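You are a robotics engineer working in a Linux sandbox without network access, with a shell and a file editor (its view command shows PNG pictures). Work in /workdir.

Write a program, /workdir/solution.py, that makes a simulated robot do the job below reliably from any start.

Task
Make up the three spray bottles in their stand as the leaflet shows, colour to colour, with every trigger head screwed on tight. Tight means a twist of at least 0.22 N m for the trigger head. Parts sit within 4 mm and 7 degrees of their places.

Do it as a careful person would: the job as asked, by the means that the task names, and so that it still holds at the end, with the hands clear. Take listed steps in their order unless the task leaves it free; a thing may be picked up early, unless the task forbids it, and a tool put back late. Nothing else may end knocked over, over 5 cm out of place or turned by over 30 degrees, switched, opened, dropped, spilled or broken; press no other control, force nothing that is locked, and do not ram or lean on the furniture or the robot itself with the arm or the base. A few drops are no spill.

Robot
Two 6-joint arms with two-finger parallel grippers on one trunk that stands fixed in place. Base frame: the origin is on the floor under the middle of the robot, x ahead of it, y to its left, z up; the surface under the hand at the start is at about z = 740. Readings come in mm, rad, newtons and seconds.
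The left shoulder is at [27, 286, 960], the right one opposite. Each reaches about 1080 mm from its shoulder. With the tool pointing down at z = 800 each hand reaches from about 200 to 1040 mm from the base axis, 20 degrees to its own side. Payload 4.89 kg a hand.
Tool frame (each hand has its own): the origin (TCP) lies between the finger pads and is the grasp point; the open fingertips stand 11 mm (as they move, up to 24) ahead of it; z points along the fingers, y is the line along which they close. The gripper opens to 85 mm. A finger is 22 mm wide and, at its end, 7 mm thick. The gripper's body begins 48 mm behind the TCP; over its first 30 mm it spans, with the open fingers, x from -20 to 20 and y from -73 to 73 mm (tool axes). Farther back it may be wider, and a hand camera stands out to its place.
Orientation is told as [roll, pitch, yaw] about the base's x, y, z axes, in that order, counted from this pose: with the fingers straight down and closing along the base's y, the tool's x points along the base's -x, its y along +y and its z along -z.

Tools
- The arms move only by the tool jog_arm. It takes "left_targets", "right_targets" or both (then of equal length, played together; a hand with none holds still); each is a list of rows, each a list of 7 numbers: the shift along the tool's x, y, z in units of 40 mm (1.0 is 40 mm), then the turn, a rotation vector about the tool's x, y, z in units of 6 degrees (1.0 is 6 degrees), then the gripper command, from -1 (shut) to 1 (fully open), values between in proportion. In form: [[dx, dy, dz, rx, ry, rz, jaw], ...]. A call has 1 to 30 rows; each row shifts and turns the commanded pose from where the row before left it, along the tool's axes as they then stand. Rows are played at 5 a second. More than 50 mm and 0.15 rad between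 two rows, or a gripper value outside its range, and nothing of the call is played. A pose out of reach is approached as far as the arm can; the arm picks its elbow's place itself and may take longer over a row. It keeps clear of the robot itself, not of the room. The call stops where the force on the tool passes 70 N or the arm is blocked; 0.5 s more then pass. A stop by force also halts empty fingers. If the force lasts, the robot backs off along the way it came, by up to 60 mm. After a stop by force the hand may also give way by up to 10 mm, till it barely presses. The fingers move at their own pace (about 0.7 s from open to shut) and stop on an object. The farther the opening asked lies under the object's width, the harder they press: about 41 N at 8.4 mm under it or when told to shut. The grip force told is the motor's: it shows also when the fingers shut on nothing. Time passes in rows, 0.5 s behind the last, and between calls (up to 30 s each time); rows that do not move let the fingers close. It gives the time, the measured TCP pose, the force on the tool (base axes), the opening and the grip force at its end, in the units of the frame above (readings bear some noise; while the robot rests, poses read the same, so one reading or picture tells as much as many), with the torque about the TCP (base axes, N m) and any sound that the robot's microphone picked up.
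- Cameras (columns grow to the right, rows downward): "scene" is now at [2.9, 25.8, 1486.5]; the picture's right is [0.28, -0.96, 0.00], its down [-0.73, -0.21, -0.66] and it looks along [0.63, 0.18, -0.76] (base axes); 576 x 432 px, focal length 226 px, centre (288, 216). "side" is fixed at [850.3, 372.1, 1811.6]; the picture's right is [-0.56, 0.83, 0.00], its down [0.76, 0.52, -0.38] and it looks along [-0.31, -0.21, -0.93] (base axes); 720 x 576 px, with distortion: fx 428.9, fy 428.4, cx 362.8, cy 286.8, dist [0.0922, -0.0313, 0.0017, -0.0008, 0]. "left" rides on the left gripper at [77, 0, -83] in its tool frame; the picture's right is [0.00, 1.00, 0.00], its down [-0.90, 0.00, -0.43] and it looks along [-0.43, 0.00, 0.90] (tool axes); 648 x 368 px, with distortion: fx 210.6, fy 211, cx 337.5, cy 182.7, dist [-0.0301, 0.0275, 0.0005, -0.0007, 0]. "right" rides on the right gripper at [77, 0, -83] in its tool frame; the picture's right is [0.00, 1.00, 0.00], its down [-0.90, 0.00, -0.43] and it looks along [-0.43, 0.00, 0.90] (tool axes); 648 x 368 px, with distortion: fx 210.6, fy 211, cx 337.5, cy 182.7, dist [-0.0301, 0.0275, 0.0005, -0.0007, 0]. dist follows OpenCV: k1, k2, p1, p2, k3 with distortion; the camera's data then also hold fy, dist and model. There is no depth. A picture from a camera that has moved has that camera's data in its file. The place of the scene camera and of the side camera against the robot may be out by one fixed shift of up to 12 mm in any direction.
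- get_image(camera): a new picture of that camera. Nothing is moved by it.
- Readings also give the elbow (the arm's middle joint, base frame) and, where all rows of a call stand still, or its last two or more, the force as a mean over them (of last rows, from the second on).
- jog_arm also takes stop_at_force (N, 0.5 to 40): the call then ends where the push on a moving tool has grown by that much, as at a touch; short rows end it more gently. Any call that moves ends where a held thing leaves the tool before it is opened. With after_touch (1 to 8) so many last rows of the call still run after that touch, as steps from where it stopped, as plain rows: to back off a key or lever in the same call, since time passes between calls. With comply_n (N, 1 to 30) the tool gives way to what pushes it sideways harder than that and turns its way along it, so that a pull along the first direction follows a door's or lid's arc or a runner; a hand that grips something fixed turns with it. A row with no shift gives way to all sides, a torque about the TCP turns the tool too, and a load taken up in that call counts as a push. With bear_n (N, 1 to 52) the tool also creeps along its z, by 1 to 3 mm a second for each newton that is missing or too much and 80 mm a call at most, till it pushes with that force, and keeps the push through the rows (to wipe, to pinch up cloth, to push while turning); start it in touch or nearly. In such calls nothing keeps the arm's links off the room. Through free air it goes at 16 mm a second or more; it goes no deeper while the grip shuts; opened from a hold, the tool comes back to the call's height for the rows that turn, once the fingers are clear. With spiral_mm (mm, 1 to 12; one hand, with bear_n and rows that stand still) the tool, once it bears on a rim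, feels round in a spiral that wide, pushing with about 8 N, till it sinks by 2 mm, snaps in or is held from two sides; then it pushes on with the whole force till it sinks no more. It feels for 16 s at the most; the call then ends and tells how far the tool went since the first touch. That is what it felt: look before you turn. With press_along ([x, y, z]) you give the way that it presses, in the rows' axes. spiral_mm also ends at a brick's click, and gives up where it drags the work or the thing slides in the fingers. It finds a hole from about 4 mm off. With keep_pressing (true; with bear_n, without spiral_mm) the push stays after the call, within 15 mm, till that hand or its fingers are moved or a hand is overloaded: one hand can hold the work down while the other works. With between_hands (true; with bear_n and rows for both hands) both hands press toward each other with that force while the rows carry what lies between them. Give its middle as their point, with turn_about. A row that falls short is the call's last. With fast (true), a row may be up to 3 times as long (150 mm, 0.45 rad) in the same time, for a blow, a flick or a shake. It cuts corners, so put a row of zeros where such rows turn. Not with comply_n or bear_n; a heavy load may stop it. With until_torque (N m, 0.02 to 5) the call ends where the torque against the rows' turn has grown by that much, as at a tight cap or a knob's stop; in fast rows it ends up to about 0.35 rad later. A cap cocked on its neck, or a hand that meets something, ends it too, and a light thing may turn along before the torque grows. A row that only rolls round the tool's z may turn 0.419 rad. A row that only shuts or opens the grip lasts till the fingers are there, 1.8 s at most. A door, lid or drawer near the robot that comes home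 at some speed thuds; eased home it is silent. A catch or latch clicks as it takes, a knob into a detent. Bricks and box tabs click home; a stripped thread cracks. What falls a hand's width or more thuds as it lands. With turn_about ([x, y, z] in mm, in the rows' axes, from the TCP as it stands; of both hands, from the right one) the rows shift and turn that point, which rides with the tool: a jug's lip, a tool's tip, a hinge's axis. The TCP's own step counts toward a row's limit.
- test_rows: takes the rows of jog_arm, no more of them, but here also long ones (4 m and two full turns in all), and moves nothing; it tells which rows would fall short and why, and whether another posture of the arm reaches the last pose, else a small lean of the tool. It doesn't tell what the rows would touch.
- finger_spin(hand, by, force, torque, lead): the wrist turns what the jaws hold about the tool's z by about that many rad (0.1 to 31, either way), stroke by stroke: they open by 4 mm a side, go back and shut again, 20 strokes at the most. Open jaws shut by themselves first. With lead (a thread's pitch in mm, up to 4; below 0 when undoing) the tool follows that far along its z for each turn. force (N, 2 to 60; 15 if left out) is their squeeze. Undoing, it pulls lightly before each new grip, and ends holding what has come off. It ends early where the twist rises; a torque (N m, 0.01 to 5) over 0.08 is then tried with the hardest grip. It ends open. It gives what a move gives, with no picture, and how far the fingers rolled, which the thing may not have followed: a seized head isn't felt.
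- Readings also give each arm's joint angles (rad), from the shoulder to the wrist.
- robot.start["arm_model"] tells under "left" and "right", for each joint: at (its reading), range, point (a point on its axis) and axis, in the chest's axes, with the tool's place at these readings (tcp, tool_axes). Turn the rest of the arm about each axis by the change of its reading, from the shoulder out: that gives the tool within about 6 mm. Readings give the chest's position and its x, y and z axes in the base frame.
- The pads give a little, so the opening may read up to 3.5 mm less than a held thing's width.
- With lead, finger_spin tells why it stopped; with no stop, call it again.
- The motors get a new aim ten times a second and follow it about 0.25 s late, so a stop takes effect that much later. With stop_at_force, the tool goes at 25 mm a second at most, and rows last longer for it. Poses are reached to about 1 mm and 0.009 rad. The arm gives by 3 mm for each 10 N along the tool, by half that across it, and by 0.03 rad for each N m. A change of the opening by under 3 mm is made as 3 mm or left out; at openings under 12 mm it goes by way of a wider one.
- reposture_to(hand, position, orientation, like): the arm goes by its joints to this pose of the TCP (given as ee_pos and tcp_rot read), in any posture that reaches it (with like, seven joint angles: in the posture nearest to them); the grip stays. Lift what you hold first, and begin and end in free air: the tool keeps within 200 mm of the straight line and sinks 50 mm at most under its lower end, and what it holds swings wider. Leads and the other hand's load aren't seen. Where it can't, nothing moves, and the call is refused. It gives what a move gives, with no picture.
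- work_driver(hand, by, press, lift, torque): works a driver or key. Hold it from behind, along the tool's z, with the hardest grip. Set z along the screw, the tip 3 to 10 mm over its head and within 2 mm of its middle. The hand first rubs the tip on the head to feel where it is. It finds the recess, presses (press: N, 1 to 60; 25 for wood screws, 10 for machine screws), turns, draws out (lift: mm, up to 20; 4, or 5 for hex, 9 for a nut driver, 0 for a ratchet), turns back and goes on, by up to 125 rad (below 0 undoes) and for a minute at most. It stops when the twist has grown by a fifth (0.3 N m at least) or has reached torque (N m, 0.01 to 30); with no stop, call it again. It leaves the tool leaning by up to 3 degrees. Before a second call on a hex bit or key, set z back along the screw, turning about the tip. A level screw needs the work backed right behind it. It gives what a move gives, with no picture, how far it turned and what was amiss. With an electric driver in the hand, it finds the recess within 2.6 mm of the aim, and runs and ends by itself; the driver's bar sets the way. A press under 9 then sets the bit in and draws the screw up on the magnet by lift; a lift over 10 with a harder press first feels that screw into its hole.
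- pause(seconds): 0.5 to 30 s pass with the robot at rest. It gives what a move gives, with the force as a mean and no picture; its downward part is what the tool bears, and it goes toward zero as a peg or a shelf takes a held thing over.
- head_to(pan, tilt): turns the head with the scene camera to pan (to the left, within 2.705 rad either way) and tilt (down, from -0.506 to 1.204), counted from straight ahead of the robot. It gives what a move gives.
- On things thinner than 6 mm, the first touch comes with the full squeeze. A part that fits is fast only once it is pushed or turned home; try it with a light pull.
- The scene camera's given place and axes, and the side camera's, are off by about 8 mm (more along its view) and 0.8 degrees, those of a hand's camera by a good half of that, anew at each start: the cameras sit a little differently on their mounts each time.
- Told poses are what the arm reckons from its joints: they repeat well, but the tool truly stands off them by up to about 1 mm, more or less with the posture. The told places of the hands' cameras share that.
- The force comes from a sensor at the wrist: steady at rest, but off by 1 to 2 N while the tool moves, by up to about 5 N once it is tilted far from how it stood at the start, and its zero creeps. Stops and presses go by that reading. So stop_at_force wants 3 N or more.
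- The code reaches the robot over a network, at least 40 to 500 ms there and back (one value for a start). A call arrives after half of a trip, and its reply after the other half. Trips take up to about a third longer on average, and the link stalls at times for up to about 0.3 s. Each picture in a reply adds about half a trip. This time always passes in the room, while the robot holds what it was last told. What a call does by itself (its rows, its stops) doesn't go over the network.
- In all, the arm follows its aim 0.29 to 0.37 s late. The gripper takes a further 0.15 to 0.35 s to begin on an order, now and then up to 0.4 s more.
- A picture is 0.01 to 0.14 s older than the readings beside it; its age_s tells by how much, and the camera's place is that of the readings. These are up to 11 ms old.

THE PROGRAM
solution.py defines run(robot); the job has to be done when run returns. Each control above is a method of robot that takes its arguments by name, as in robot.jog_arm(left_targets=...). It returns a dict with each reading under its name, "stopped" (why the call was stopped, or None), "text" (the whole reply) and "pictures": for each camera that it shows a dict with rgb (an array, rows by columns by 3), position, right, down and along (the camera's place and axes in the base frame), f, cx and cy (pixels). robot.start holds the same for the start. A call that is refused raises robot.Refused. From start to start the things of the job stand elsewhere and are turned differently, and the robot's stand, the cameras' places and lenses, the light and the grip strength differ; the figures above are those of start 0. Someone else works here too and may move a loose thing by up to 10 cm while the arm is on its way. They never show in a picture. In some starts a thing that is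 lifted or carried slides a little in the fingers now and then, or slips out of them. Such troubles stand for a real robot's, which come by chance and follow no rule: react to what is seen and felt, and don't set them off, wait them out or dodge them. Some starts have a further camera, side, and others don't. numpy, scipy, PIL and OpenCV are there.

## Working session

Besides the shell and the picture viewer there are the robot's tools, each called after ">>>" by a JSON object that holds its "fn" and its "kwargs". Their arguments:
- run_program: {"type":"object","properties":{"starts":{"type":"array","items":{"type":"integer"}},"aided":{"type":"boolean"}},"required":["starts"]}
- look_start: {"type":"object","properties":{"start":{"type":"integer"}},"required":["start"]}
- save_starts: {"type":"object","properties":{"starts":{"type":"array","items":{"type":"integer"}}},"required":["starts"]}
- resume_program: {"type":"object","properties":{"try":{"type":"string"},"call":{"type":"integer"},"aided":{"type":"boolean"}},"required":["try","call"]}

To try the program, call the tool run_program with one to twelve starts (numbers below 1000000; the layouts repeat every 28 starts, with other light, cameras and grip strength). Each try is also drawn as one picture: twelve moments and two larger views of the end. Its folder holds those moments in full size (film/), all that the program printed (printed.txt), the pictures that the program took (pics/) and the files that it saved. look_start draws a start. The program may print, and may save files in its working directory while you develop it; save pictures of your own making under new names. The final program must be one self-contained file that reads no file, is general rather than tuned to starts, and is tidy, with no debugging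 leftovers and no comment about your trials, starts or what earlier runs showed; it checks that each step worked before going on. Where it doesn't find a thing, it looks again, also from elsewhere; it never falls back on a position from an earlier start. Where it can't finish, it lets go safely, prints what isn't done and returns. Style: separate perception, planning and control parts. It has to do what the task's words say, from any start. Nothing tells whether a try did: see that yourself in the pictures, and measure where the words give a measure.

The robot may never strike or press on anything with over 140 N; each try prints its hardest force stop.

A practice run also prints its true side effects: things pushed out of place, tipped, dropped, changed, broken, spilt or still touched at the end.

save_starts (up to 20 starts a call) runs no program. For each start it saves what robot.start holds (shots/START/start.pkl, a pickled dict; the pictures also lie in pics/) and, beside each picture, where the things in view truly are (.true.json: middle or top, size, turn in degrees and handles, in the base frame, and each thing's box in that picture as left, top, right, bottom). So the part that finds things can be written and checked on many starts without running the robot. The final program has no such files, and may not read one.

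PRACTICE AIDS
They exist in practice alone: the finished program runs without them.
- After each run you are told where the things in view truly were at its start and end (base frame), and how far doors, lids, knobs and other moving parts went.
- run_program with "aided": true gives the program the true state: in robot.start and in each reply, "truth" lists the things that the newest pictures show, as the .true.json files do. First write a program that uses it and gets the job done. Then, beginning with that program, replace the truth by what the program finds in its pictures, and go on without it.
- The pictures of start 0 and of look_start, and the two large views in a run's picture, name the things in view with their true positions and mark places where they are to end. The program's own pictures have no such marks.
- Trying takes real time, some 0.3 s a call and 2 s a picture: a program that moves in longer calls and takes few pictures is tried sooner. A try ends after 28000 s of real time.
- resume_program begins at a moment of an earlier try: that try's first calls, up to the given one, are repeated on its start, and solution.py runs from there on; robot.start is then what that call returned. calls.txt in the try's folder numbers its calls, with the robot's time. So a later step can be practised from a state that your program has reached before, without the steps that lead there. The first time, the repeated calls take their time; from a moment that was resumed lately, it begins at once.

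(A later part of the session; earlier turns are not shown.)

```bash
cd /workdir; cat dev/kin.py dev/lib.py dev/ev.py dev/base.py
```

```text
class Kinematics:
    """Closed-form kinematics of one arm, elbow up and with the wrist as at the start."""

    def __init__(self, model, chest):
        joints = [0, 1, 3, 4, 5, 6]
        points = np.array(model["point"])[joints] + chest
        axes = np.array(model["axis"])[joints]
        normal = axes[1]
        self.base = points[0]
        self.limits = np.array(model["range"])[joints] + [0.06, -0.06]
        self.limits[2, 0] = 0.22
        self.limits[4] = 0.3, np.pi - 0.3
        self.upper, self.fore = (np.linalg.norm(np.cross(points[i + 1] - points[i], normal)) for i in (1, 2))
        self.wrist = np.linalg.norm(np.cross(points[4] - points[5], axes[5]))
        self.hand = abs((points[4] - chest - model["tcp"]) @ axes[5])
        self.offset = (points[4] - self.base) @ normal

    def solve(self, poses):
        """Joint angles for tool poses, and how far (rad) they stay inside their limits."""
        along, across = poses[..., :3, 2], poses[..., :3, 1]
        centre = poses[..., :3, 3] - self.hand * along - self.base
        reach = np.sqrt(np.maximum(centre[..., 0] ** 2 + centre[..., 1] ** 2 - self.offset ** 2, 1.0))
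        pan = np.arctan2(centre[..., 1], centre[..., 0]) - np.arctan2(self.offset, reach)
        out, normal = self.plane(pan)
        link = unit(np.cross(along, normal))
        link_out, link_up = (link * out).sum(-1), link[..., 2]
        far, high = reach - self.wrist * link_out, centre[..., 2] - self.wrist * link_up
        cosine = (far ** 2 + high ** 2 - self.upper ** 2 - self.fore ** 2) / (2 * self.upper * self.fore)
        elbow = np.arccos(np.clip(cosine, -1, 1))
        lift = np.arctan2(far, high) - np.arctan2(self.fore * np.sin(elbow), self.upper + self.fore * cosine)
        bend = lift + elbow - np.arctan2(-link_up, link_out)
        swing = np.arccos(np.clip((normal * along).sum(-1), -1, 1))
        level = np.cross(link, along)
        roll = np.arctan2((across * link).sum(-1), (across * level).sum(-1))
        joints = np.stack([pan, lift, elbow, bend, swing, roll], -1)
        slack = np.minimum(joints - self.limits[:, 0], self.limits[:, 1] - joints).min(-1)
        return joints, np.where(reach > 1.0, slack, -1.0)

    @staticmethod
    def plane(pan):
        zero = np.zeros_like(pan)
        return np.stack([np.cos(pan), np.sin(pan), zero], -1), np.stack([-np.sin(pan), np.cos(pan), zero], -1)

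    def forward(self, joints):
        """Tool poses for joint angles, and the elbow and wrist points on the way there."""
        pan, lift, elbow, bend, swing, roll = np.moveaxis(joints, -1, 0)
        out, normal = self.plane(pan)

        def ray(angle):
            return np.sin(angle)[..., None] * out + np.cos(angle)[..., None] * UP

        knee = self.base + self.upper * ray(lift)
        first = knee + self.fore * ray(lift + elbow)
        second = first + self.offset * normal
        link = ray(lift + elbow - bend + np.pi / 2)
        third = second + self.wrist * link
        along = np.cos(swing)[..., None] * normal + np.sin(swing)[..., None] * np.cross(normal, link)
        across = np.cos(roll)[..., None] * np.cross(link, along) + np.sin(roll)[..., None] * link
        poses = np.zeros(pan.shape + (4, 4))
        poses[..., :3, :] = np.stack([np.cross(across, along), across, along, third + self.hand * along], -1)
        poses[..., 3, 3] = 1
        return poses, np.stack([knee, first, second, third], -2)

import pickle,glob,os,sys,time,json
_d=os.path.dirname(os.path.abspath(__file__))
for _f in sorted(glob.glob(_d+'/p[0-9]_*.py')): exec(compile(open(_f).read(),_f,'exec'))
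np.set_printoptions(suppress=True,linewidth=200,precision=2)
def tool_of(p):
    T=np.eye(4)
    if 'tool' in p: T[:3,3],T[:3,:3]=p['tool']; return T
    C=np.eye(4); C[:3,:3]=Rotation.from_matrix(np.column_stack([p['right'],p['down'],p['along']])).as_matrix(); C[:3,3]=p['position']
    a=unit(np.array([-0.4304,0,0.9026])); M=np.eye(4); M[:3,:3]=np.column_stack([[0,1,0],np.cross(a,[0,1,0]),a]); M[:3,3]=76.87,0,-82.87
    return C@inverse(M)
def load(run,keep=lambda p:True,cal=lambda p:p['tag'] in('cal','cal0','cal1'),redo=False):
    S=pickle.load(open(f'/workdir/runs/{run}/shots.pkl','rb')); cams={}; V=[]
    for p in S:
        c=cams.setdefault(p['cam'],None) or Camera(p); cams[p['cam']]=c
        v=View(c,p,tool_of(p),p.get('opening',85)); v.tag=p['tag']; v.p=p; V.append(v)
    f=f'/workdir/runs/{run}/cal.pkl'
    if os.path.exists(f) and not redo:
        for k,(a,b) in pickle.load(open(f,'rb')).items(): cams[k].correction,cams[k].gain=a,b
    else:
        for k,c in cams.items(): c.calibrate([v for v in V if v.camera is c and cal(v.p)])
        pickle.dump({k:(c.correction,c.gain) for k,c in cams.items()},open(f,'wb'))
    for v in V: v.settle()
    return [v for v in V if keep(v.p)]
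def truth(V):
    T=[]
    for v in V:
        for t in v.p.get('truth') or []:
            if 'centre' in t and not any(t['name']==u['name'] and np.linalg.norm(np.subtract(t['centre'],u['centre']))<8 for u in T): T.append(t)
    return T
def tile(ims,cols,f='/workdir/dev/m.png'):
    h=max(i.shape[0] for i in ims); w=max(i.shape[1] for i in ims); rows=(len(ims)+cols-1)//cols
    M=np.zeros((rows*h,cols*w,3),np.uint8)
    for k,i in enumerate(ims):
        if i.ndim==2: i=np.dstack([i]*3)
        M[k//cols*h:k//cols*h+i.shape[0],k%cols*w:k%cols*w+i.shape[1]]=i
    cv2.imwrite(f,M[:,:,::-1])
RUNS=sorted(os.path.basename(r) for r in glob.glob('/workdir/runs/012_*'))
def crop(v,things,centre,half,s=4,gain=1.0):
    px=v.project(np.array(centre,float))[0]; o=np.round(px-half).astype(int)
    M=np.array([[s,0,-s*(o[0]-.5)-.5],[0,s,-s*(o[1]-.5)-.5]],float)
    im=cv2.warpAffine((np.clip(v.rgb*gain*.8,0,1)**.8*255).astype(np.uint8),M,(int(2*half*s),)*2,flags=cv2.INTER_CUBIC)
    for shape,pose in things:
        c=contour(shape,pose,v,spacing=8/s)
        if c is None: continue
        for q in c[1]@M[:,:2].T+M[:,2]: cv2.circle(im,tuple((q*16).astype(int)),12,(255,0,255),-1,cv2.LINE_AA,4)
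    return im
def show(shape,pose,V,n=5,size=300,gain=1.0,fill=1.15):
    c=apply(pose,shape.middle); out=[]
    for v in nearest_views(V,c,n) if n else V:
        half=max(10,int(shape.radius*fill*210/v.project(c)[1])); out.append(crop(v,[(shape,pose)],c,half,size/2/half,gain))
    return out
def pz(shape,pose): return '%s yaw %.1f tilt %.1f'%(apply(pose,shape.middle).round(1),yaw_of(pose),tilt_of(pose))
from lib import *
KEY={'stand':'bottle stand','collar':'collar','tube':'dip','head':'trigger head','red':'washroom','blue':'glass ref','green':'counter'}
for r in RUNS[int(sys.argv[1])::2]:
    A=load(r); V=A[::3]; T=truth(A); t=time.time(); S=Scene(); S.take_in([A[k:k+3] for k in range(0,51,3)]); S.find_spots(V); o=[]; pickle.dump(([p.pose for p in S.parts],S.clutter,S.spots),open(f'../runs/{r}/scene.pkl','wb'))
    for p in S.parts:
        if p.pose is None: o.append('NO '+p.name); continue
        q=S.match(p,p.pose,nearest_views(V,p.middle,7))[1]
        u=min([t for t in T if KEY.get(p.kind,KEY.get(p.colour)) in t['name']],key=lambda t:np.linalg.norm(p.middle-t['centre'])); e=p.middle-u['centre']; x=''
        if p.kind=='stand':
            P,order,sure=read_marks(p.pose,V); x=' M%.1f %s y%.1f'%(sure,''.join(c[0] for c in order),wrap(yaw_of(P)-u['yaw']))
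        o.append('%s%.0f:%.0f%s'%(p.kind[0],q*100,np.linalg.norm(e),x)+(' t%.0f'%(tilt_of(p.pose)-u['tilt']) if abs(tilt_of(p.pose)-u['tilt'])>3 else ''))
    print(r[4:],round(time.time()-t),len(S.spots),' | '.join(o))
import numpy as np
from scipy.spatial.transform import Rotation as Rot
DOWN = np.diag([-1.0, 1.0, -1.0])
def rpy_to_R(r): return Rot.from_euler('xyz', r).as_matrix() @ DOWN
def R_to_rpy(R): return Rot.from_matrix(R @ DOWN).as_euler('xyz')
def ori(yaw=0, pitch=0, roll=0): return rpy_to_R(np.radians([roll, pitch, yaw]))
class Arm:
    def __init__(s, robot, side):
        s.robot=robot; s.side=side; s.last=robot.start; s.jaw=1.0
    def pose(s):
        return np.array(s.last[s.side+'_ee_pos'],float), rpy_to_R(s.last[s.side+'_tcp_rot'])
    def rows(s, way, jaw, step=40, turn=0.13):
        p,R=s.pose(); out=[]
        for p1,R1 in way:
            p1=np.array(p1,float)
            rv=Rot.from_matrix(R.T@R1).as_rotvec()
            n=int(max(1,np.ceil(np.linalg.norm(p1-p)/step),np.ceil(np.linalg.norm(rv)/turn)))
            d=(p1-p)/n
            for i in range(n):
                out.append(list(R.T@d/40)+list(rv/n/np.radians(6))+[jaw])
                R=R@Rot.from_rotvec(rv/n).as_matrix()
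            p=p1
        return out
    def go(s,p,R=None,jaw=None,step=40,**kw):
        if R is None: R=s.pose()[1]
        if jaw is not None: s.jaw=jaw
        rows=s.rows([(p,R)],s.jaw,step)
        for i in range(0,len(rows),30):
            s.last=s.robot.jog_arm(**{s.side+'_targets':[[float(x) for x in r] for r in rows[i:i+30]]},**kw)
            if s.last['stopped']: break
        return s.last
import pickle
np.set_printoptions(suppress=True,linewidth=200)
CAM_P=np.array([77.,0,-83]); 
_a=np.array([-0.43,0,0.903]); _a/=np.linalg.norm(_a)
CAM_R=np.column_stack([[0,1,0],np.cross(_a,[0,1,0]),_a])
def look_pose(target,dist,yaw,pitch=0,roll=0,up=12):
    R=ori(yaw,pitch,roll)
    d=CAM_R@np.array([0,-np.sin(np.radians(up)),np.cos(np.radians(up))])
    return np.array(target,float)-R@(CAM_P+d*dist),R
SHOTS=[]
def snap(robot,cam,tag=''):
    r=robot.get_image(camera=cam); p=dict(r['pictures'][cam]); p['cam']=cam; p['tag']=tag; p['truth']=r.get('truth'); SHOTS.append(p); return p
def dump(): pickle.dump(SHOTS,open('shots.pkl','wb'))
def J(w): return float(np.clip(w/42.5-1,-1,1))
def tip(w): return 11+np.sqrt(57.15**2-(37-(85-w)/2)**2)-43.6
def rep(a,tag):
    r=a.last;s=a.side
    print(tag,r['t'],r[s+'_ee_pos'],np.round(np.degrees(r[s+'_tcp_rot']),1),'F',r[s+'_ft_force'],'T',r[s+'_ft_torque'],'o',r[s+'_opening'],r[s+'_grasp_force'],(r['stopped'] or '')[:70],{k:v for k,v in r.items() if not k.startswith(('left','right','chest','head ','head,','stopped')) and k not in('t','text','stopped','truth','pictures')} or '')
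def grip(a,w):
    a.jaw=J(w); a.last=a.robot.jog_arm(**{a.side+'_targets':[[0,0,0,0,0,0,a.jaw]]})
def up(a,z): p,R=a.pose(); a.go([p[0],p[1],z])
def over(a,p,R,z=1050):
    up(a,z); a.go([p[0],p[1],z],R); a.go(p,R)
def tr(robot,cam,name):
    p=snap(robot,cam); return [(t['name'],t['centre'],t['yaw'],t['tilt']) for t in p['truth'] if name in t['name']]
def near(robot,cam,name,c):
    T=tr(robot,cam,name); return min(T,key=lambda t:np.hypot(t[1][0]-c[0],t[1][1]-c[1])) if T else None
```

```bash
cd /workdir; cat dev/lay.txt | cut -c1-420 | head -60; cat solution.py | tail -50; ls runs | head -50; cat dev/st.py dev/tk.py
```

```text
== 0 4 [608.1, 145.8, 1089.2] [567.2, -264.7, 1114.4] [0.283, 0.855]
 | bottle(604,227,763 y-91 t0) | counter(446,251,826 y86 t0) | dip(475,-194,835 y-90 t0) (571,-194) (666,-195) | glass(796,571,826 y160 t0) | spray(849,214,873 y-92 t0) | trigger(439,121,757 y55 t94) (541,-97,782 y125 t0) (646,-136,765 y-99 t94) | warning(355,353,745 y157 t0) (369,234,745 y-174 t0) (428,620,751 y154 t15) | washroom(535,555,834 y-90 t0)
== 1 4 [540.4, 150.0, 1083.3] [581.0, -380.2, 1067.3] [0.22, 0.986]
   ?? {'name': 'yellow display tray left inner wall', 'centre': [655.0, -431.0, 741.0], 'handles': [[655.0, -412.0, 741.0]], 'moves': 'turns', 'axis': [1.0, 0.0, 0.0], 'pivot': [655.0, -457.0, 741.0], 'now': 0.0, 'shut_open': [90.0, 0.0]}
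 | bottle(522,159,763 y-89 t0) | counter(386,285,826 y7 t0) | dip(357,-233,835 y-86 t0) (452,-226) (546,-220) | glass(417,205,826 y141 t0) | trigger(330,57,757 y-140 t94) (445,-120,782 y-176 t0) (638,-134,757 y89 t94) | warning(439,600,745 y-95 t0) (523,582,745 y128 t0) (643,554,751 y-137 t14) | washroom(485,505,834 y-90 t0)
== 2 4 [474.5, 0.1, 1139.9] [398.9, -439.9, 1114.2] [0.237, 1.037]
 | bottle(448,60,763 y-92 t0) | counter(390,633,762 y-162 t90) | dip(322,-315,835 y-86 t0) (417,-307) (511,-300) | glass(564,263,834 y-89 t0) | spray(746,49,873 y-102 t0) | trigger(412,-248,764 y-86 t0) (240,-249,760 y-176 t85) (451,-223,782 y3 t0) (583,-337,762 y-83 t105) | warning(255,171,745 y74 t0) (331,135,745 y170 t0) (332,201,745 y168 t0) | washroom(435,405,834 y-90 t0)
== 3 4 [555.3, 71.7, 1072.5] [623.2, -493.4, 1075.6] [0.23, 0.963]
   ?? {'name': 'yellow display tray left outer wall', 'centre': [655.0, -490.0, 741.0], 'moves': 'turns', 'axis': [1.0, 0.0, 0.0], 'pivot': [655.0, -517.0, 741.0], 'now': 0.0, 'shut_open': [90.0, 0.0]}
   ?? {'name': 'yellow display tray left wall top', 'centre': [655.0, -460.0, 741.0], 'moves': 'turns', 'axis': [1.0, 0.0, 0.0], 'pivot': [655.0, -464.0, 741.0], 'now': 0.0, 'shut_open': [90.0, 0.0]}
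 | bottle(540,154,763 y-90 t0) | counter(300,264,826 y-27 t0) | dip(381,-236,835 y-87 t0) (476,-231) (571,-227) | glass(695,586,826 y-176 t0) | trigger(307,-230,759 y-177 t84) (484,-160,782 y-75 t0) (644,-140,757 y41 t94) | warning(407,174,745 y-94 t0) (442,314,745 y-135 t0) (551,369,753 y150 t0) | washroom(485,505,834 y-90 t0)
== 4 4 [559.9, 25.0, 1076.1] [643.4, -475.8, 1064.4] [0.234, 0.895]
   ?? {'name': 'yellow display tray left inner wall', 'centre': [705.0, -531.0, 741.0], 'handles': [[705.0, -513.0, 741.0]], 'moves': 'turns', 'axis': [1.0, 0.0, 0.0], 'pivot': [705.0, -557.0, 741.0], 'now': 0.0, 'shut_open': [90.0, 0.0]}
 | bottle(511,39,763 y-46 t0) | counter(338,576,772 y17 t91) | dip(440,-300,835 y-90 t0) (535,-300) (630,-300) | glass(758,318,826 y113 t0) | trigger(385,-169,762 y-169 t105) (535,-194,782 y180 t0) (729,-328,759 y46 t90) | warning(438,235,745 y169 t0) (631,469,751 y32 t15) (651,250,751 y-178 t15) | washroom(535,405,834 y-90 t0)
== 5 4 [613.0, 246.1, 1137.0] [478.6, -291.1, 1136.6] [0.37, 0.983]
 | bottle(509,220,763 y-92 t0) | counter(364,195,826 y172 t0) | dip(343,-193,835 y-89 t0) (438,-190) (533,-188) | glass(571,471,834 y-32 t0) | spray(734,173,873 y-98 t0) | trigger(295,-31,762 y115 t105) (436,-84,782 y-179 t0) (633,-171,757 y-29 t87) | warning(271,606,750 y-78 t13) (276,538,751 y-93 t15) (278,421,751 y-162 t15) | washroom(435,555,834 y-90 t0)
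== 6 4 [473.6, 23.0, 1118.5] [585.8, -372.0, 1121.6] [0.173, 0.909]
   ?? {'name': 'yellow display tray left inner wall', 'centre': [655.0, -481.0, 741.0], 'handles': [[655.0, -462.0, 741.0]], 'moves': 'turns', 'axis': [1.0, 0.0, 0.0], 'pivot': [655.0, -507.0, 741.0], 'now': 0.0, 'shut_open': [90.0, 0.0]}
 | bottle(541,118,763 y100 t0) | counter(316,265,826 y-79 t0) | dip(379,-272,835 y-94 t0) (474,-279) (569,-286) | glass(808,482,826 y-159 t0) | trigger(301,19,757 y163 t94) (482,-173,782 y176 t0) (673,-258,757 y116 t94) | warning(407,197,745 y175 t0) (429,538,745 y104 t0) (525,536,745 y-43 t0) | washroom(485,455,834 y-90 t0)
== 7 4 [474.1, 18.4, 1110.2] [490.4, -486.6, 1043.9] [0.007, 1.004]
   ?? {'name': 'yellow display tray left front ear', 'centre': [561.0, -589.0, 741.0], 'handles': [[565.0, -563.0, 741.0]], 'moves': 'turns', 'axis': [1.0, 0.0, 0.0], 'pivot': [559.0, -620.0, 741.0], 'now': 0.0, 'shut_open': [90.0, 0.0]}
 | bottle(484,70,763 y-91 t0) | counter(418,294,834 y138 t0) | dip(377,-303,835 y-87 t0) (473,-297) (567,-291) | glass(710,421,762 y-83 t90) | trigger(286,-173,760 y-148 t89) (369,-387,757 y-103 t87) (466,-191,782 y-177 t0) | warning(373,162,745 y-42 t0) (376,81,745 y-28 t0) (394,484,745 y-159 t0) | washroom(470,396,834 y-90 t0)
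== 8 4 [619.5, 271.5, 1129.6] [539.5, -153.1, 1038.2] [0.36, 0.951]
 | bottle(549,249,763 y-93 t0) | counter(326,426,826 y10 t0) | dip(390,-100,835 y-90 t0) (485,-100) (580,-100) | glass(587,787,765 y162 t88) | trigger(485,-40,764 y-90 t0) (326,128,757 y159 t94) (429,-152,762 y-93 t105) (511,-53,765 y-29 t94) | warning(338,321,745 y86 t0) (430,324,745 y147 t0) (714,613,745 y-135 t0) | washroom(458,542,834 y-180 t0)
== 9 4 [569.8, 211.3, 1042.9] [637.5, -278.4, 1086.3] [0.278, 0.892]
 | bottle(641,158,763 y-91 t0) | counter(665,674,762 y146 t90) | dip(465,-207,835 y-86 t0) (560,-200) (655,-193) | glass(455,585,826 y-17 t0) | trigger(556,-140,764 y-86 t0) (553,-94,782 y-176 t0) (647,-87,782 y-176 t0) (742,-183,760 y4 t86) | warning(419,195,745 y174 t0) (522,144,745 y-92 t0) (654,432,753 y8 t0) | washroom(535,419,834 y-141 t0)
== 10 4 [602.6, 219.9, 1063.2] [534.5, -262.9, 1040.3] [0.337, 0.942]
 | bottle(590,151,763 y-99 t0) | counter(474,606,826 y-48 t0) | dip(415,-213,835 y-91 t0) (510,-214) (605,-215) | glass(816,429,772 y-97 t91) | trigger(511,-154,764 y-91 t0) (360,-114,762 y176 t105) (421,126,757 y48 t94) (522,-110,782 y-86 t0) | warning(352,352,745 y47 t0) (466,253,745 y-140 t0) (469,351,751 y51 t16) | washroom(584,429,834 y-166 t0)
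== 11 4 [547.6, 116.5, 1085.9] [523.9, -359.7, 1102.0] [0.154, 0.963]
 | bottle(525,111,763 y-93 t0) | counter(584,640,772 y-154 t91) | dip(406,-287,835 y-93 t0) (501,-292) (596,-298) | glass(616,195,826 y91 t0) | spray(767,116,873 y-94 t0) | trigger(318,-314,760 y174 t101) (402,170,757 y45 t94) (460,-226,765 y0 t94) | warning(347,377,753 y106 t0) (360,304,752 y163 t18) (587,322,753 y-164 t0) | washroom(485,455,834 y-90 t0)
== 12 4 [625.3, 178.9, 1040.2] [521.7, -205.5, 1090.1] [0.318, 0.965]
 | bottle(509,214,763 y-93 t0) | counter(663,578,826 y18 t0) | dip(301,-151,835 y-91 t0) (396,-153) (491,-154) | glass(696,515,762 y126 t90) | spray(745,158,873 y-107 t0) | trigger(265,42,758 y63 t84) (438,-30,765 y-149 t94) (513,-52,782 y1 t0) | warning(278,546,752 y99 t17) (329,402,751 y129 t16) (359,205,745 y-106 t0) | washroom(435,555,834 y-90 t0)
== 13 4 [548.9, 113.8, 1119.2] [559.9, -417.2, 1057.0] [0.18, 1.005]
   ?? {'name': 'yellow display tray left inner wall', 'centre': [605.0, -431.0, 741.0], 'handles': [[605.0, -413.0, 741.0]], 'moves': 'turns', 'axis': [1.0, 0.0, 0.0], 'pivot': [605.0, -457.0, 741.0], 'now': 0.0, 'shut_open': [90.0, 0.0]}
 | bottle(448,158,763 y-90 t0) | counter(310,223,826 y117 t0) | dip(335,-211,835 y-87 t0) (430,-205) (525,-200) | glass(627,519,826 y78 t0) | trigger(272,-125,762 y28 t91) (351,-293,757 y93 t94) (424,-99,782 y-177 t0) | warning(313,566,750 y156 t12) (325,33,745 y113 t0) (552,352,750 y-32 t11) | washroom(422,505,834 y-84 t0)
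== 14 4 [552.4, 95.9, 1085.8] [471.1, -486.9, 1040.1] [0.131, 0.902]
   ?? {'name': 'yellow display tray left front ear', 'centre': [611.0, -589.0, 741.0], 'handles': [[615.0, -563.0, 741.0]], 'moves': 'turns', 'axis': [1.0, 0.0, 0.0], 'pivot': [609.0, -620.0, 741.0], 'now': 0.0, 'shut_open': [90.0, 0.0]}
 | bottle(601,51,763 y-91 t0) | counter(823,459,826 y105 t0) | dip(400,-319,835 y-90 t0) (495,-319) (590,-319) | glass(577,506,826 y-10 t0) | spray(796,28,873 y-93 t0) | trigger(338,-127,758 y95 t90) (411,25,757 y48 t94) (495,-212,782 y-180 t0) | warning(386,435,753 y-105 t0) (419,178,745 y141 t0) (688,311,753 y80 t21) | washroom(535,405,834 y-90 t0)
== 15 4 [520.1, 210.0, 1061.0] [603.0, -262.6, 1114.7] [0.281, 0.995]
 | bottle(461,180,763 y21 t0) | counter(449,348,826 y-140 t0) | dip(377,-143,835 y-94 t0) (472,-149) (567,-155) | glass(596,425,834 y37 t0) | spray(777,241,873 y-98 t0) | trigger(283,-162,760 y-125 t89) (479,-43,782 y176 t0) (644,-98,762 y-25 t105) | warning(359,488,753 y-56 t0) (636,653,745 y-11 t0) (685,516,745 y-125 t0) | washroom(485,555,834 y-90 t0)
== 16 4 [548.6, 114.4, 1139.3] [505.2, -362.4, 1066.8] [0.129, 0.958]
 | bottle(550,102,763 y-89 t0) | counter(659,271,826 y107 t0) | dip(396,-247,835 y-93 t0) (491,-251) (586,-256) | glass(379,237,826 y-62 t0) | trigger(494,-192,764 y-93 t0) (342,-329,757 y-102 t90) (496,-145,782 y177 t0) (531,-305,762 y-93 t90) | warning(456,280,745 y-69 t0) (596,555,745 y-130 t0) (690,407,752 y102 t19) | washroom(535,455,834 y-90 t0)
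== 17 4 [543.6, 136.3, 1083.9] [633.0, -373.8, 1089.7] [0.286, 0.901]
   ?? {'name': 'yellow display tray left front ear', 'centre': [611.0, -439.0, 741.0], 'handles': [[615.0, -413.0, 741.0]], 'moves': 'turns', 'axis': [1.0, 0.0, 0.0], 'pivot': [609.0, -470.0, 741.0], 'now': 0.0, 'shut_open': [90.0, 0.0]}
 | bottle(536,177,763 y-91 t0) | counter(366,399,834 y-160 t0) | dip(408,-181,835 y-91 t0) (503,-183) (598,-185) | glass(752,479,762 y84 t90) | trigger(413,-72,782 y-45 t0) (506,-76,782 y179 t0) (621,17,757 y25 t95) | warning(355,294,745 y172 t0) (391,209,745 y-132 t0) (472,635,745 y-112 t0) | washroom(515,524,834 y-91 t0)
== 18 4 [556.0, 68.0, 1062.7] [507.3, -388.6, 1066.2] [0.25, 1.035]
 | bottle(484,121,763 y-97 t0) | counter(277,137,826 y51 t0) | dip(325,-249,835 y-91 t0) (420,-250) (515,-251) | glass(300,242,826 y144 t0) | spray(758,118,873 y-83 t0) | trigger(318,-98,764 y-22 t94) (400,-326,760 y-31 t89) (466,-202,765 y-180 t94) | warning(263,558,745 y-47 t0) (273,469,751 y-81 t14) (303,386,753 y23 t0) | washroom(435,455,834 y-90 t0)
== 19 4 [547.9, 118.7, 1049.5] [627.0, -504.5, 1076.1] [-0.002, 0.871]
   ?? {'name': 'yellow display tray left front ear', 'centre': [661.0, -589.0, 741.0], 'handles': [[665.0, -563.0, 741.0]], 'moves': 'turns', 'axis': [1.0, 0.0, 0.0], 'pivot': [659.0, -620.0, 741.0], 'now': 0.0, 'shut_open': [90.0, 0.0]}
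 | bottle(615,67,763 y-91 t0) | counter(470,138,826 y-166 t0) | dip(490,-300,835 y-90 t0) (585,-300) (680,-300) | glass(845,321,826 y-99 t0) | trigger(574,-372,760 y-90 t86) (585,-193,782 y-180 t0) (665,-158,765 y-74 t94) | warning(425,284,751 y118 t15) (497,-14,745 y172 t0) (719,209,745 y97 t0) | washroom(585,405,834 y-90 t0)
== 20 4 [621.4, 286.9, 1136.9] [540.4, -148.2, 1038.2] [0.246, 0.904]
 | bottle(525,264,763 y-82 t0) | counter(496,784,762 y-178 t90) | dip(390,-100,835 y-90 t0) (485,-100) (580,-100) | glass(788,643,762 y-152 t90) | trigger(485,-40,764 y-90 t0) (387,118,757 y15 t94) (443,-166,761 y-101 t102) (485,6,782 y180 t0) | warning(342,332,745 y154 t0) (382,247,745 y-157 t0) (560,685,745 y177 t0) | washroom(479,602,834 y-91 t0)
== 21 4 [546.0, 235.3, 1110.7] [517.3, -216.1, 1102.5] [0.438, 1.012]
 | bottle(498,197,763 y-95 t0) | counter(319,651,826 y113 t0) | dip(392,-153,835 y-90 t0) (487,-152) (582,-152) | glass(355,281,826 y122 t0) | spray(793,207,873 y-84 t0) | trigger(325,28,758 y100 t84) (335,141,757 y-40 t94) (529,-74,765 y19 t94) | warning(291,372,745 y-21 t0) (384,404,752 y-71 t18) (645,488,751 y-169 t15) | washroom(485,555,834 y-90 t0)
== 22 4 [553.9, 83.2, 1045.1] [567.8, -396.9, 1127.1] [0.084, 0.852]
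 | bottle(583,105,763 y-88 t0) | counter(496,178,762 y17 t90) | dip(510,-293,835 y-87 t0) (605,-288) (700,-283) | glass(826,465,826 y88 t0) | spray(872,98,873 y-91 t0) | trigger(456,-171,762 y140 t90) (599,-182,782 y-177 t0) (795,-198,757 y3 t88) | warning(473,-23,745 y55 t0) (693,292,750 y31 t12) (732,462,751 y-78 t16) | washroom(574,448,834 y-87 t0)
== 23 4 [672.1, 296.7, 1055.1] [650.9, -327.0, 1091.2] [0.279, 0.852]
 | bottle(643,198,763 y-92 t0) | counter(494,343,826 y-80 t0) | dip(529,-192,835 y-88 t0) (624,-189) (719,-185) | glass(869,545,772 y84 t91) | spray(899,255,873 y-77 t0) | trigger(500,111,757 y121 t94) (620,-82,782 y-178 t0) (738,-125,764 y-22 t94) | warning(484,426,753 y-22 t0) (487,250,745 y111 t0) (703,424,753 y-76 t0) | washroom(584,556,834 y-92 t0)
== 24 4 [540.0, 149.9, 1099.8] [522.4, -344.7, 1094.2] [0.316, 0.97]
 | bottle(460,210,763 y-90 t0) | counter(708,627,762 y-97 t90) | dip(346,-175,835 y-93 t0) (441,-180) (536,-185) | glass(653,451,826 y-111 t0) | spray(726,164,873 y-93 t0) | trigger(304,15,757 y-171 t94) (438,-126,765 y-72 t94) (574,-11,760 y94 t89) | warning(282,436,753 y6 t0) (336,290,745 y12 t0) (364,151,745 y-146 t0) | washroom(422,549,834 y-89 t0)
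        if jaw is not None: s.jaw=jaw
        rows=s.rows([(p,R)],s.jaw,step)
        for i in range(0,len(rows),30):
            s.last=s.robot.jog_arm(**{s.side+'_targets':[[float(x) for x in r] for r in rows[i:i+30]]},**kw)
            if s.last['stopped']: break
        return s.last
import pickle
np.set_printoptions(suppress=True,linewidth=200)
CAM_P=np.array([77.,0,-83]); 
_a=np.array([-0.43,0,0.903]); _a/=np.linalg.norm(_a)
CAM_R=np.column_stack([[0,1,0],np.cross(_a,[0,1,0]),_a])
def look_pose(target,dist,yaw,pitch=0,roll=0,up=12):
    R=ori(yaw,pitch,roll)
    d=CAM_R@np.array([0,-np.sin(np.radians(up)),np.cos(np.radians(up))])
    return np.array(target,float)-R@(CAM_P+d*dist),R
SHOTS=[]
def snap(robot,cam,tag=''):
    r=robot.get_image(camera=cam); p=dict(r['pictures'][cam]); p['cam']=cam; p['tag']=tag; p['truth']=r.get('truth'); SHOTS.append(p); return p
def dump(): pickle.dump(SHOTS,open('shots.pkl','wb'))
def J(w): return float(np.clip(w/42.5-1,-1,1))
def tip(w): return 11+np.sqrt(57.15**2-(37-(85-w)/2)**2)-43.6
def rep(a,tag):
    r=a.last;s=a.side
    print(tag,r['t'],r[s+'_ee_pos'],np.round(np.degrees(r[s+'_tcp_rot']),1),'F',r[s+'_ft_force'],'T',r[s+'_ft_torque'],'o',r[s+'_opening'],r[s+'_grasp_force'],(r['stopped'] or '')[:70],{k:v for k,v in r.items() if not k.startswith(('left','right','chest','head ','head,','stopped')) and k not in('t','text','stopped','truth','pictures')} or '')
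def grip(a,w):
    a.jaw=J(w); a.last=a.robot.jog_arm(**{a.side+'_targets':[[0,0,0,0,0,0,a.jaw]]})
def up(a,z): p,R=a.pose(); a.go([p[0],p[1],z])
def over(a,p,R,z=1050):
    up(a,z); a.go([p[0],p[1],z],R); a.go(p,R)
def tr(robot,cam,name):
    p=snap(robot,cam); return [(t['name'],t['centre'],t['yaw'],t['tilt']) for t in p['truth'] if name in t['name']]
def near(robot,cam,name,c):
    T=tr(robot,cam,name); return min(T,key=lambda t:np.hypot(t[1][0]-c[0],t[1][1]-c[1])) if T else None
ST={'left':[(470,150,1080,0,15,0),(560,260,1090,-80,10,0),(700,200,1070,0,5,-10),(740,470,1070,15,0,0),(600,560,1080,-80,10,10),(700,720,1080,0,5,10),(580,660,1090,80,10,0),(470,720,1080,10,15,0),(540,380,1080,80,5,-10),(470,440,1070,0,15,0)],
'right':[(470,-330,1080,0,15,0),(580,-200,1090,-80,10,0),(720,-300,1070,0,5,-10),(720,-60,1070,20,0,0),(560,-120,1090,80,10,0),(460,-30,1080,10,15,10),(540,-330,1080,80,0,-10)]}
PARK={'left':(380,760,1150),'right':(380,-700,1150)}
def run(robot):
    A={s:Arm(robot,s) for s in ST}
    a=A['right']; up(a,1120); a.go(PARK['right'],ori())
    for s in ('left','right'):
        a=A[s]; a.last=robot.pause(seconds=0.5); up(a,1100)
        for x,y,z,yaw,pitch,roll in ST[s]:
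            R=ori(yaw,pitch,roll); p=np.array([x,y,z],float)
            for k,d in enumerate([(0,0,0),(0,35,0),(30,17,14)]):
                a.go(p+R@np.array(d,float),R)
                q=snap(robot,s,'cal%d'%k); q['opening']=a.last[s+'_opening']; q['tool']=a.pose(); q['joints']=a.last[s+'_joint angles']
                e=np.linalg.norm(a.pose()[0]-p-R@np.array(d,float))
                if e>6: print('short',s,x,y,k,e)
        a.go(PARK[s],ori())
    dump()
003_start0
004_start0
005_start0
006_start0
007_start0
008_start0
009_start0
010_start0
011_start11
011_start13
011_start16
011_start18
011_start2
011_start20
011_start23
011_start26
011_start4
011_start6
011_start8
011_start9
012_start11
012_start12
012_start19
012_start22
012_start25
012_start27
012_start4
012_start5
012_start8
012_start9
from lib import *
def stereo(a,b,mode=0):
    base=np.linalg.norm(b.eye-a.eye); x=(b.eye-a.eye)/base; y=unit(np.cross(a.pose[:3,2],x)); R=np.column_stack([x,y,np.cross(x,y)])
    K=a.camera.lens; size=a.camera.size; ims=[]; ok=[]
    for v in (a,b):
        H=K@v.pose[:3,:3].T@R@np.linalg.inv(K); fl=cv2.INTER_LINEAR|cv2.WARP_INVERSE_MAP
        ims.append(cv2.warpPerspective(cv2.GaussianBlur(v.raw,(0,0),.7),H,size,flags=fl)); ok.append(cv2.warpPerspective(v.clear.astype(np.float32),H,size,flags=fl)>.99)
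    m=cv2.StereoSGBM_create(4,80,5,P1=600,P2=3000,disp12MaxDiff=1,preFilterCap=31,uniquenessRatio=12,speckleWindowSize=40,speckleRange=1,mode=cv2.STEREO_SGBM_MODE_HH)
    pad=lambda i:np.pad(i,((0,0),(84,0),(0,0)))
    d=m.compute(pad(ims[0]),pad(ims[1]))[:,84:]/16.
    g=cv2.blur(np.abs(cv2.Sobel(ims[0].astype(np.float32),-1,1,0)).max(2),(3,3))/8
    r,c=np.nonzero((d>6)&ok[0]); k=ok[1][r,np.clip(c-d[r,c],0,999).astype(int)]; r,c=r[k],c[k]
    P=a.eye+(a.camera.rays(np.c_[c,r])*(K[0,0]*base/d[r,c])[:,None])@R.T
    return P,g[r,c],(r,c),ims[0]
def hm(P,s=1.6,lo=(150,-560),hi=(1100,1000),zmax=1000):
    im=np.full((int((hi[0]-lo[0])/s),int((hi[1]-lo[1])/s),3),40,np.uint8); P=P[np.argsort(P[:,2])]
    r=((hi[0]-P[:,0])/s).astype(int); c=((hi[1]-P[:,1])/s).astype(int); k=(r>=0)&(c>=0)&(r<im.shape[0])&(c<im.shape[1])
    col=cv2.applyColorMap((np.clip((P[:,2]-730)/(zmax-730),0,1)**.6*255).astype(np.uint8)[:,None],cv2.COLORMAP_TURBO)[:,0,::-1]
    im[r[k],c[k]]=col[k]; return im
if __name__=='__main__':
    V=load(sys.argv[1]); ims=[]
    for k in (0,21,27,45):
        P,g,rc,im=stereo(V[k],V[k+1]); col=cv2.applyColorMap((np.clip((P[:,2]-730)/270,0,1)**.6*255).astype(np.uint8)[:,None],cv2.COLORMAP_TURBO)[:,0,::-1]
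        o=np.zeros_like(im); o[rc]=col; o2=np.zeros_like(im); o2[rc]=col*(g>3)[:,None]; ims+=[i[::-1,::-1] for i in (im,o,o2)]
    tile([cv2.resize(i,None,fx=.85,fy=.85,interpolation=cv2.INTER_AREA) for i in ims],3)
"""Makes up three spray bottles in their stand: bottles, collars, dip tubes, trigger heads.

Parts of this file: geometry and part shapes, perception, planning, control, the job.
Lengths are in mm; a pose is a 4 x 4 matrix in the robot's base frame.
"""
import itertools

import cv2
import numpy as np
from scipy import ndimage
from scipy.optimize import least_squares
from scipy.spatial import ConvexHull, cKDTree
from scipy.spatial.transform import Rotation

# ======================================================================================
# Geometry
# ======================================================================================

TABLE = 740.0
UP = np.array([0.0, 0.0, 1.0])
DEG = np.pi / 180


def shift(x=0.0, y=0.0, z=0.0):
    pose = np.eye(4)
    pose[:3, 3] = x, y, z
    return pose


def turn(x=0.0, y=0.0, z=0.0):
    """The pose that turns by this rotation vector, in degrees."""
    pose = np.eye(4)
    pose[:3, :3] = cv2.Rodrigues(np.array([x, y, z], float) * DEG)[0]
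    return pose


def inverse(pose):
    return np.linalg.inv(pose)


def apply(pose, points):
    return np.asarray(points, float) @ pose[:3, :3].T + pose[:3, 3]


def unit(vectors):
    return vectors / np.maximum(np.linalg.norm(vectors, axis=-1, keepdims=True), 1e-12)


def wrap(degrees, period=360.0):
    return (degrees + period / 2) % period - period / 2


def yaw_of(pose):
    return np.arctan2(pose[1, 0] - pose[0, 1], pose[0, 0] + pose[1, 1]) / DEG


def tilt_of(pose):
    return np.arccos(np.clip(pose[2, 2], -1, 1)) / DEG


def rotation_between(a, b):
    """The rotation vector from pose a to pose b, in degrees about the axes of a."""
    return Rotation.from_matrix(a[:3, :3].T @ b[:3, :3]).as_rotvec() / DEG


def gap(a, b):
    """How far apart two poses are, in mm and in degrees."""
    return np.linalg.norm(a[:3, 3] - b[:3, 3]), np.linalg.norm(rotation_between(a, b))


def blend(a, b, share):
    place = a[:3, 3] + share * (b[:3, 3] - a[:3, 3])
    return shift(*(place - a[:3, 3])) @ a @ turn(*(share * rotation_between(a, b)))


def tool_pose(place, yaw=0.0, pitch=0.0, roll=0.0):
    """A pose of the tool; with no angles the fingers point straight down."""
    return shift(*place) @ turn(z=yaw) @ turn(y=pitch) @ turn(x=roll) @ turn(y=180)


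def fingertip(opening):
    """How far the fingertips stand ahead of the TCP: they swing on links as they close."""
    return np.sqrt(57.15 ** 2 - (opening / 2 - 5.5) ** 2) - 32.6

class Kinematics:
    """Closed-form kinematics of one arm, elbow up and with the wrist as at the start."""

    def __init__(self, model, chest):
        joints = [0, 1, 3, 4, 5, 6]
        points = np.array(model["point"])[joints] + chest
        axes = np.array(model["axis"])[joints]
        normal = axes[1]
        self.base = points[0]
        self.limits = np.array(model["range"])[joints] + [0.06, -0.06]
        self.limits[2, 0] = 0.22
        self.limits[4] = 0.3, np.pi - 0.3
        self.upper, self.fore = (np.linalg.norm(np.cross(points[i + 1] - points[i], normal)) for i in (1, 2))
        self.wrist = np.linalg.norm(np.cross(points[4] - points[5], axes[5]))
        self.hand = abs((points[4] - chest - model["tcp"]) @ axes[5])
        self.offset = (points[4] - self.base) @ normal

    def solve(self, poses):
        """Joint angles for tool poses, and how far (rad) they stay inside their limits."""
        along, across = poses[..., :3, 2], poses[..., :3, 1]
        centre = poses[..., :3, 3] - self.hand * along - self.base
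        reach = np.sqrt(np.maximum(centre[..., 0] ** 2 + centre[..., 1] ** 2 - self.offset ** 2, 1.0))
        pan = np.arctan2(centre[..., 1], centre[..., 0]) - np.arctan2(self.offset, reach)
        out, normal = self.plane(pan)
        link = unit(np.cross(along, normal))
        link_out, link_up = (link * out).sum(-1), link[..., 2]
        far, high = reach - self.wrist * link_out, centre[..., 2] - self.wrist * link_up
        cosine = (far ** 2 + high ** 2 - self.upper ** 2 - self.fore ** 2) / (2 * self.upper * self.fore)
        elbow = np.arccos(np.clip(cosine, -1, 1))
        lift = np.arctan2(far, high) - np.arctan2(self.fore * np.sin(elbow), self.upper + self.fore * cosine)
        bend = lift + elbow - np.arctan2(-link_up, link_out)
        swing = np.arccos(np.clip((normal * along).sum(-1), -1, 1))
        level = np.cross(link, along)
        roll = np.arctan2((across * link).sum(-1), (across * level).sum(-1))
        joints = np.stack([pan, lift, elbow, bend, swing, roll], -1)
        slack = np.minimum(joints - self.limits[:, 0], self.limits[:, 1] - joints).min(-1)
        return joints, np.where(reach > 1.0, slack, -1.0)

    @staticmethod
    def plane(pan):
        zero = np.zeros_like(pan)
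        return np.stack([np.cos(pan), np.sin(pan), zero], -1), np.stack([-np.sin(pan), np.cos(pan), zero], -1)

    def forward(self, joints):
        """Tool poses for joint angles, and the elbow and wrist points on the way there."""
        pan, lift, elbow, bend, swing, roll = np.moveaxis(joints, -1, 0)
        out, normal = self.plane(pan)

        def ray(angle):
            return np.sin(angle)[..., None] * out + np.cos(angle)[..., None] * UP

        knee = self.base + self.upper * ray(lift)
        first = knee + self.fore * ray(lift + elbow)
        second = first + self.offset * normal
        link = ray(lift + elbow - bend + np.pi / 2)
        third = second + self.wrist * link
        along = np.cos(swing)[..., None] * normal + np.sin(swing)[..., None] * np.cross(normal, link)
        across = np.cos(roll)[..., None] * np.cross(link, along) + np.sin(roll)[..., None] * link
        poses = np.zeros(pan.shape + (4, 4))
        poses[..., :3, :] = np.stack([np.cross(across, along), across, along, third + self.hand * along], -1)
        poses[..., 3, 3] = 1
        return poses, np.stack([knee, first, second, third], -2)

import pickle
from cal import Rof
np.set_printoptions(suppress=True,precision=3,linewidth=200)
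A=[];B=[]
for s in range(28):
    d=pickle.load(open(f'shots/{s}/start.pkl','rb'))
    for c in ('left','right'):
        r=np.degrees(d[c+'_tcp_rot']); P=tool_pose(d[c+'_ee_pos'],r[2],r[1],r[0]); p=d['pictures'][c]
        C=np.eye(4); C[:3,:3]=Rof(p); C[:3,3]=p['position']
        M=inverse(P)@C; A.append(np.r_[M[:3,3],Rotation.from_matrix(M[:3,:3]).as_rotvec(),M[:3,2]])
        m=d['arm_model'][c]; Q=np.eye(4); Q[:3,:3]=np.array(m['tool_axes']).T; Q[:3,3]=np.array(m['tcp'])+[0,0,960]
        M=inverse(Q)@C; B.append(np.r_[M[:3,3],Rotation.from_matrix(M[:3,:3]).as_rotvec(),M[:3,2]])
np.set_printoptions(precision=4)
print(np.mean(A,0),np.std(A,0));print(np.mean(B,0),np.std(B,0))
```

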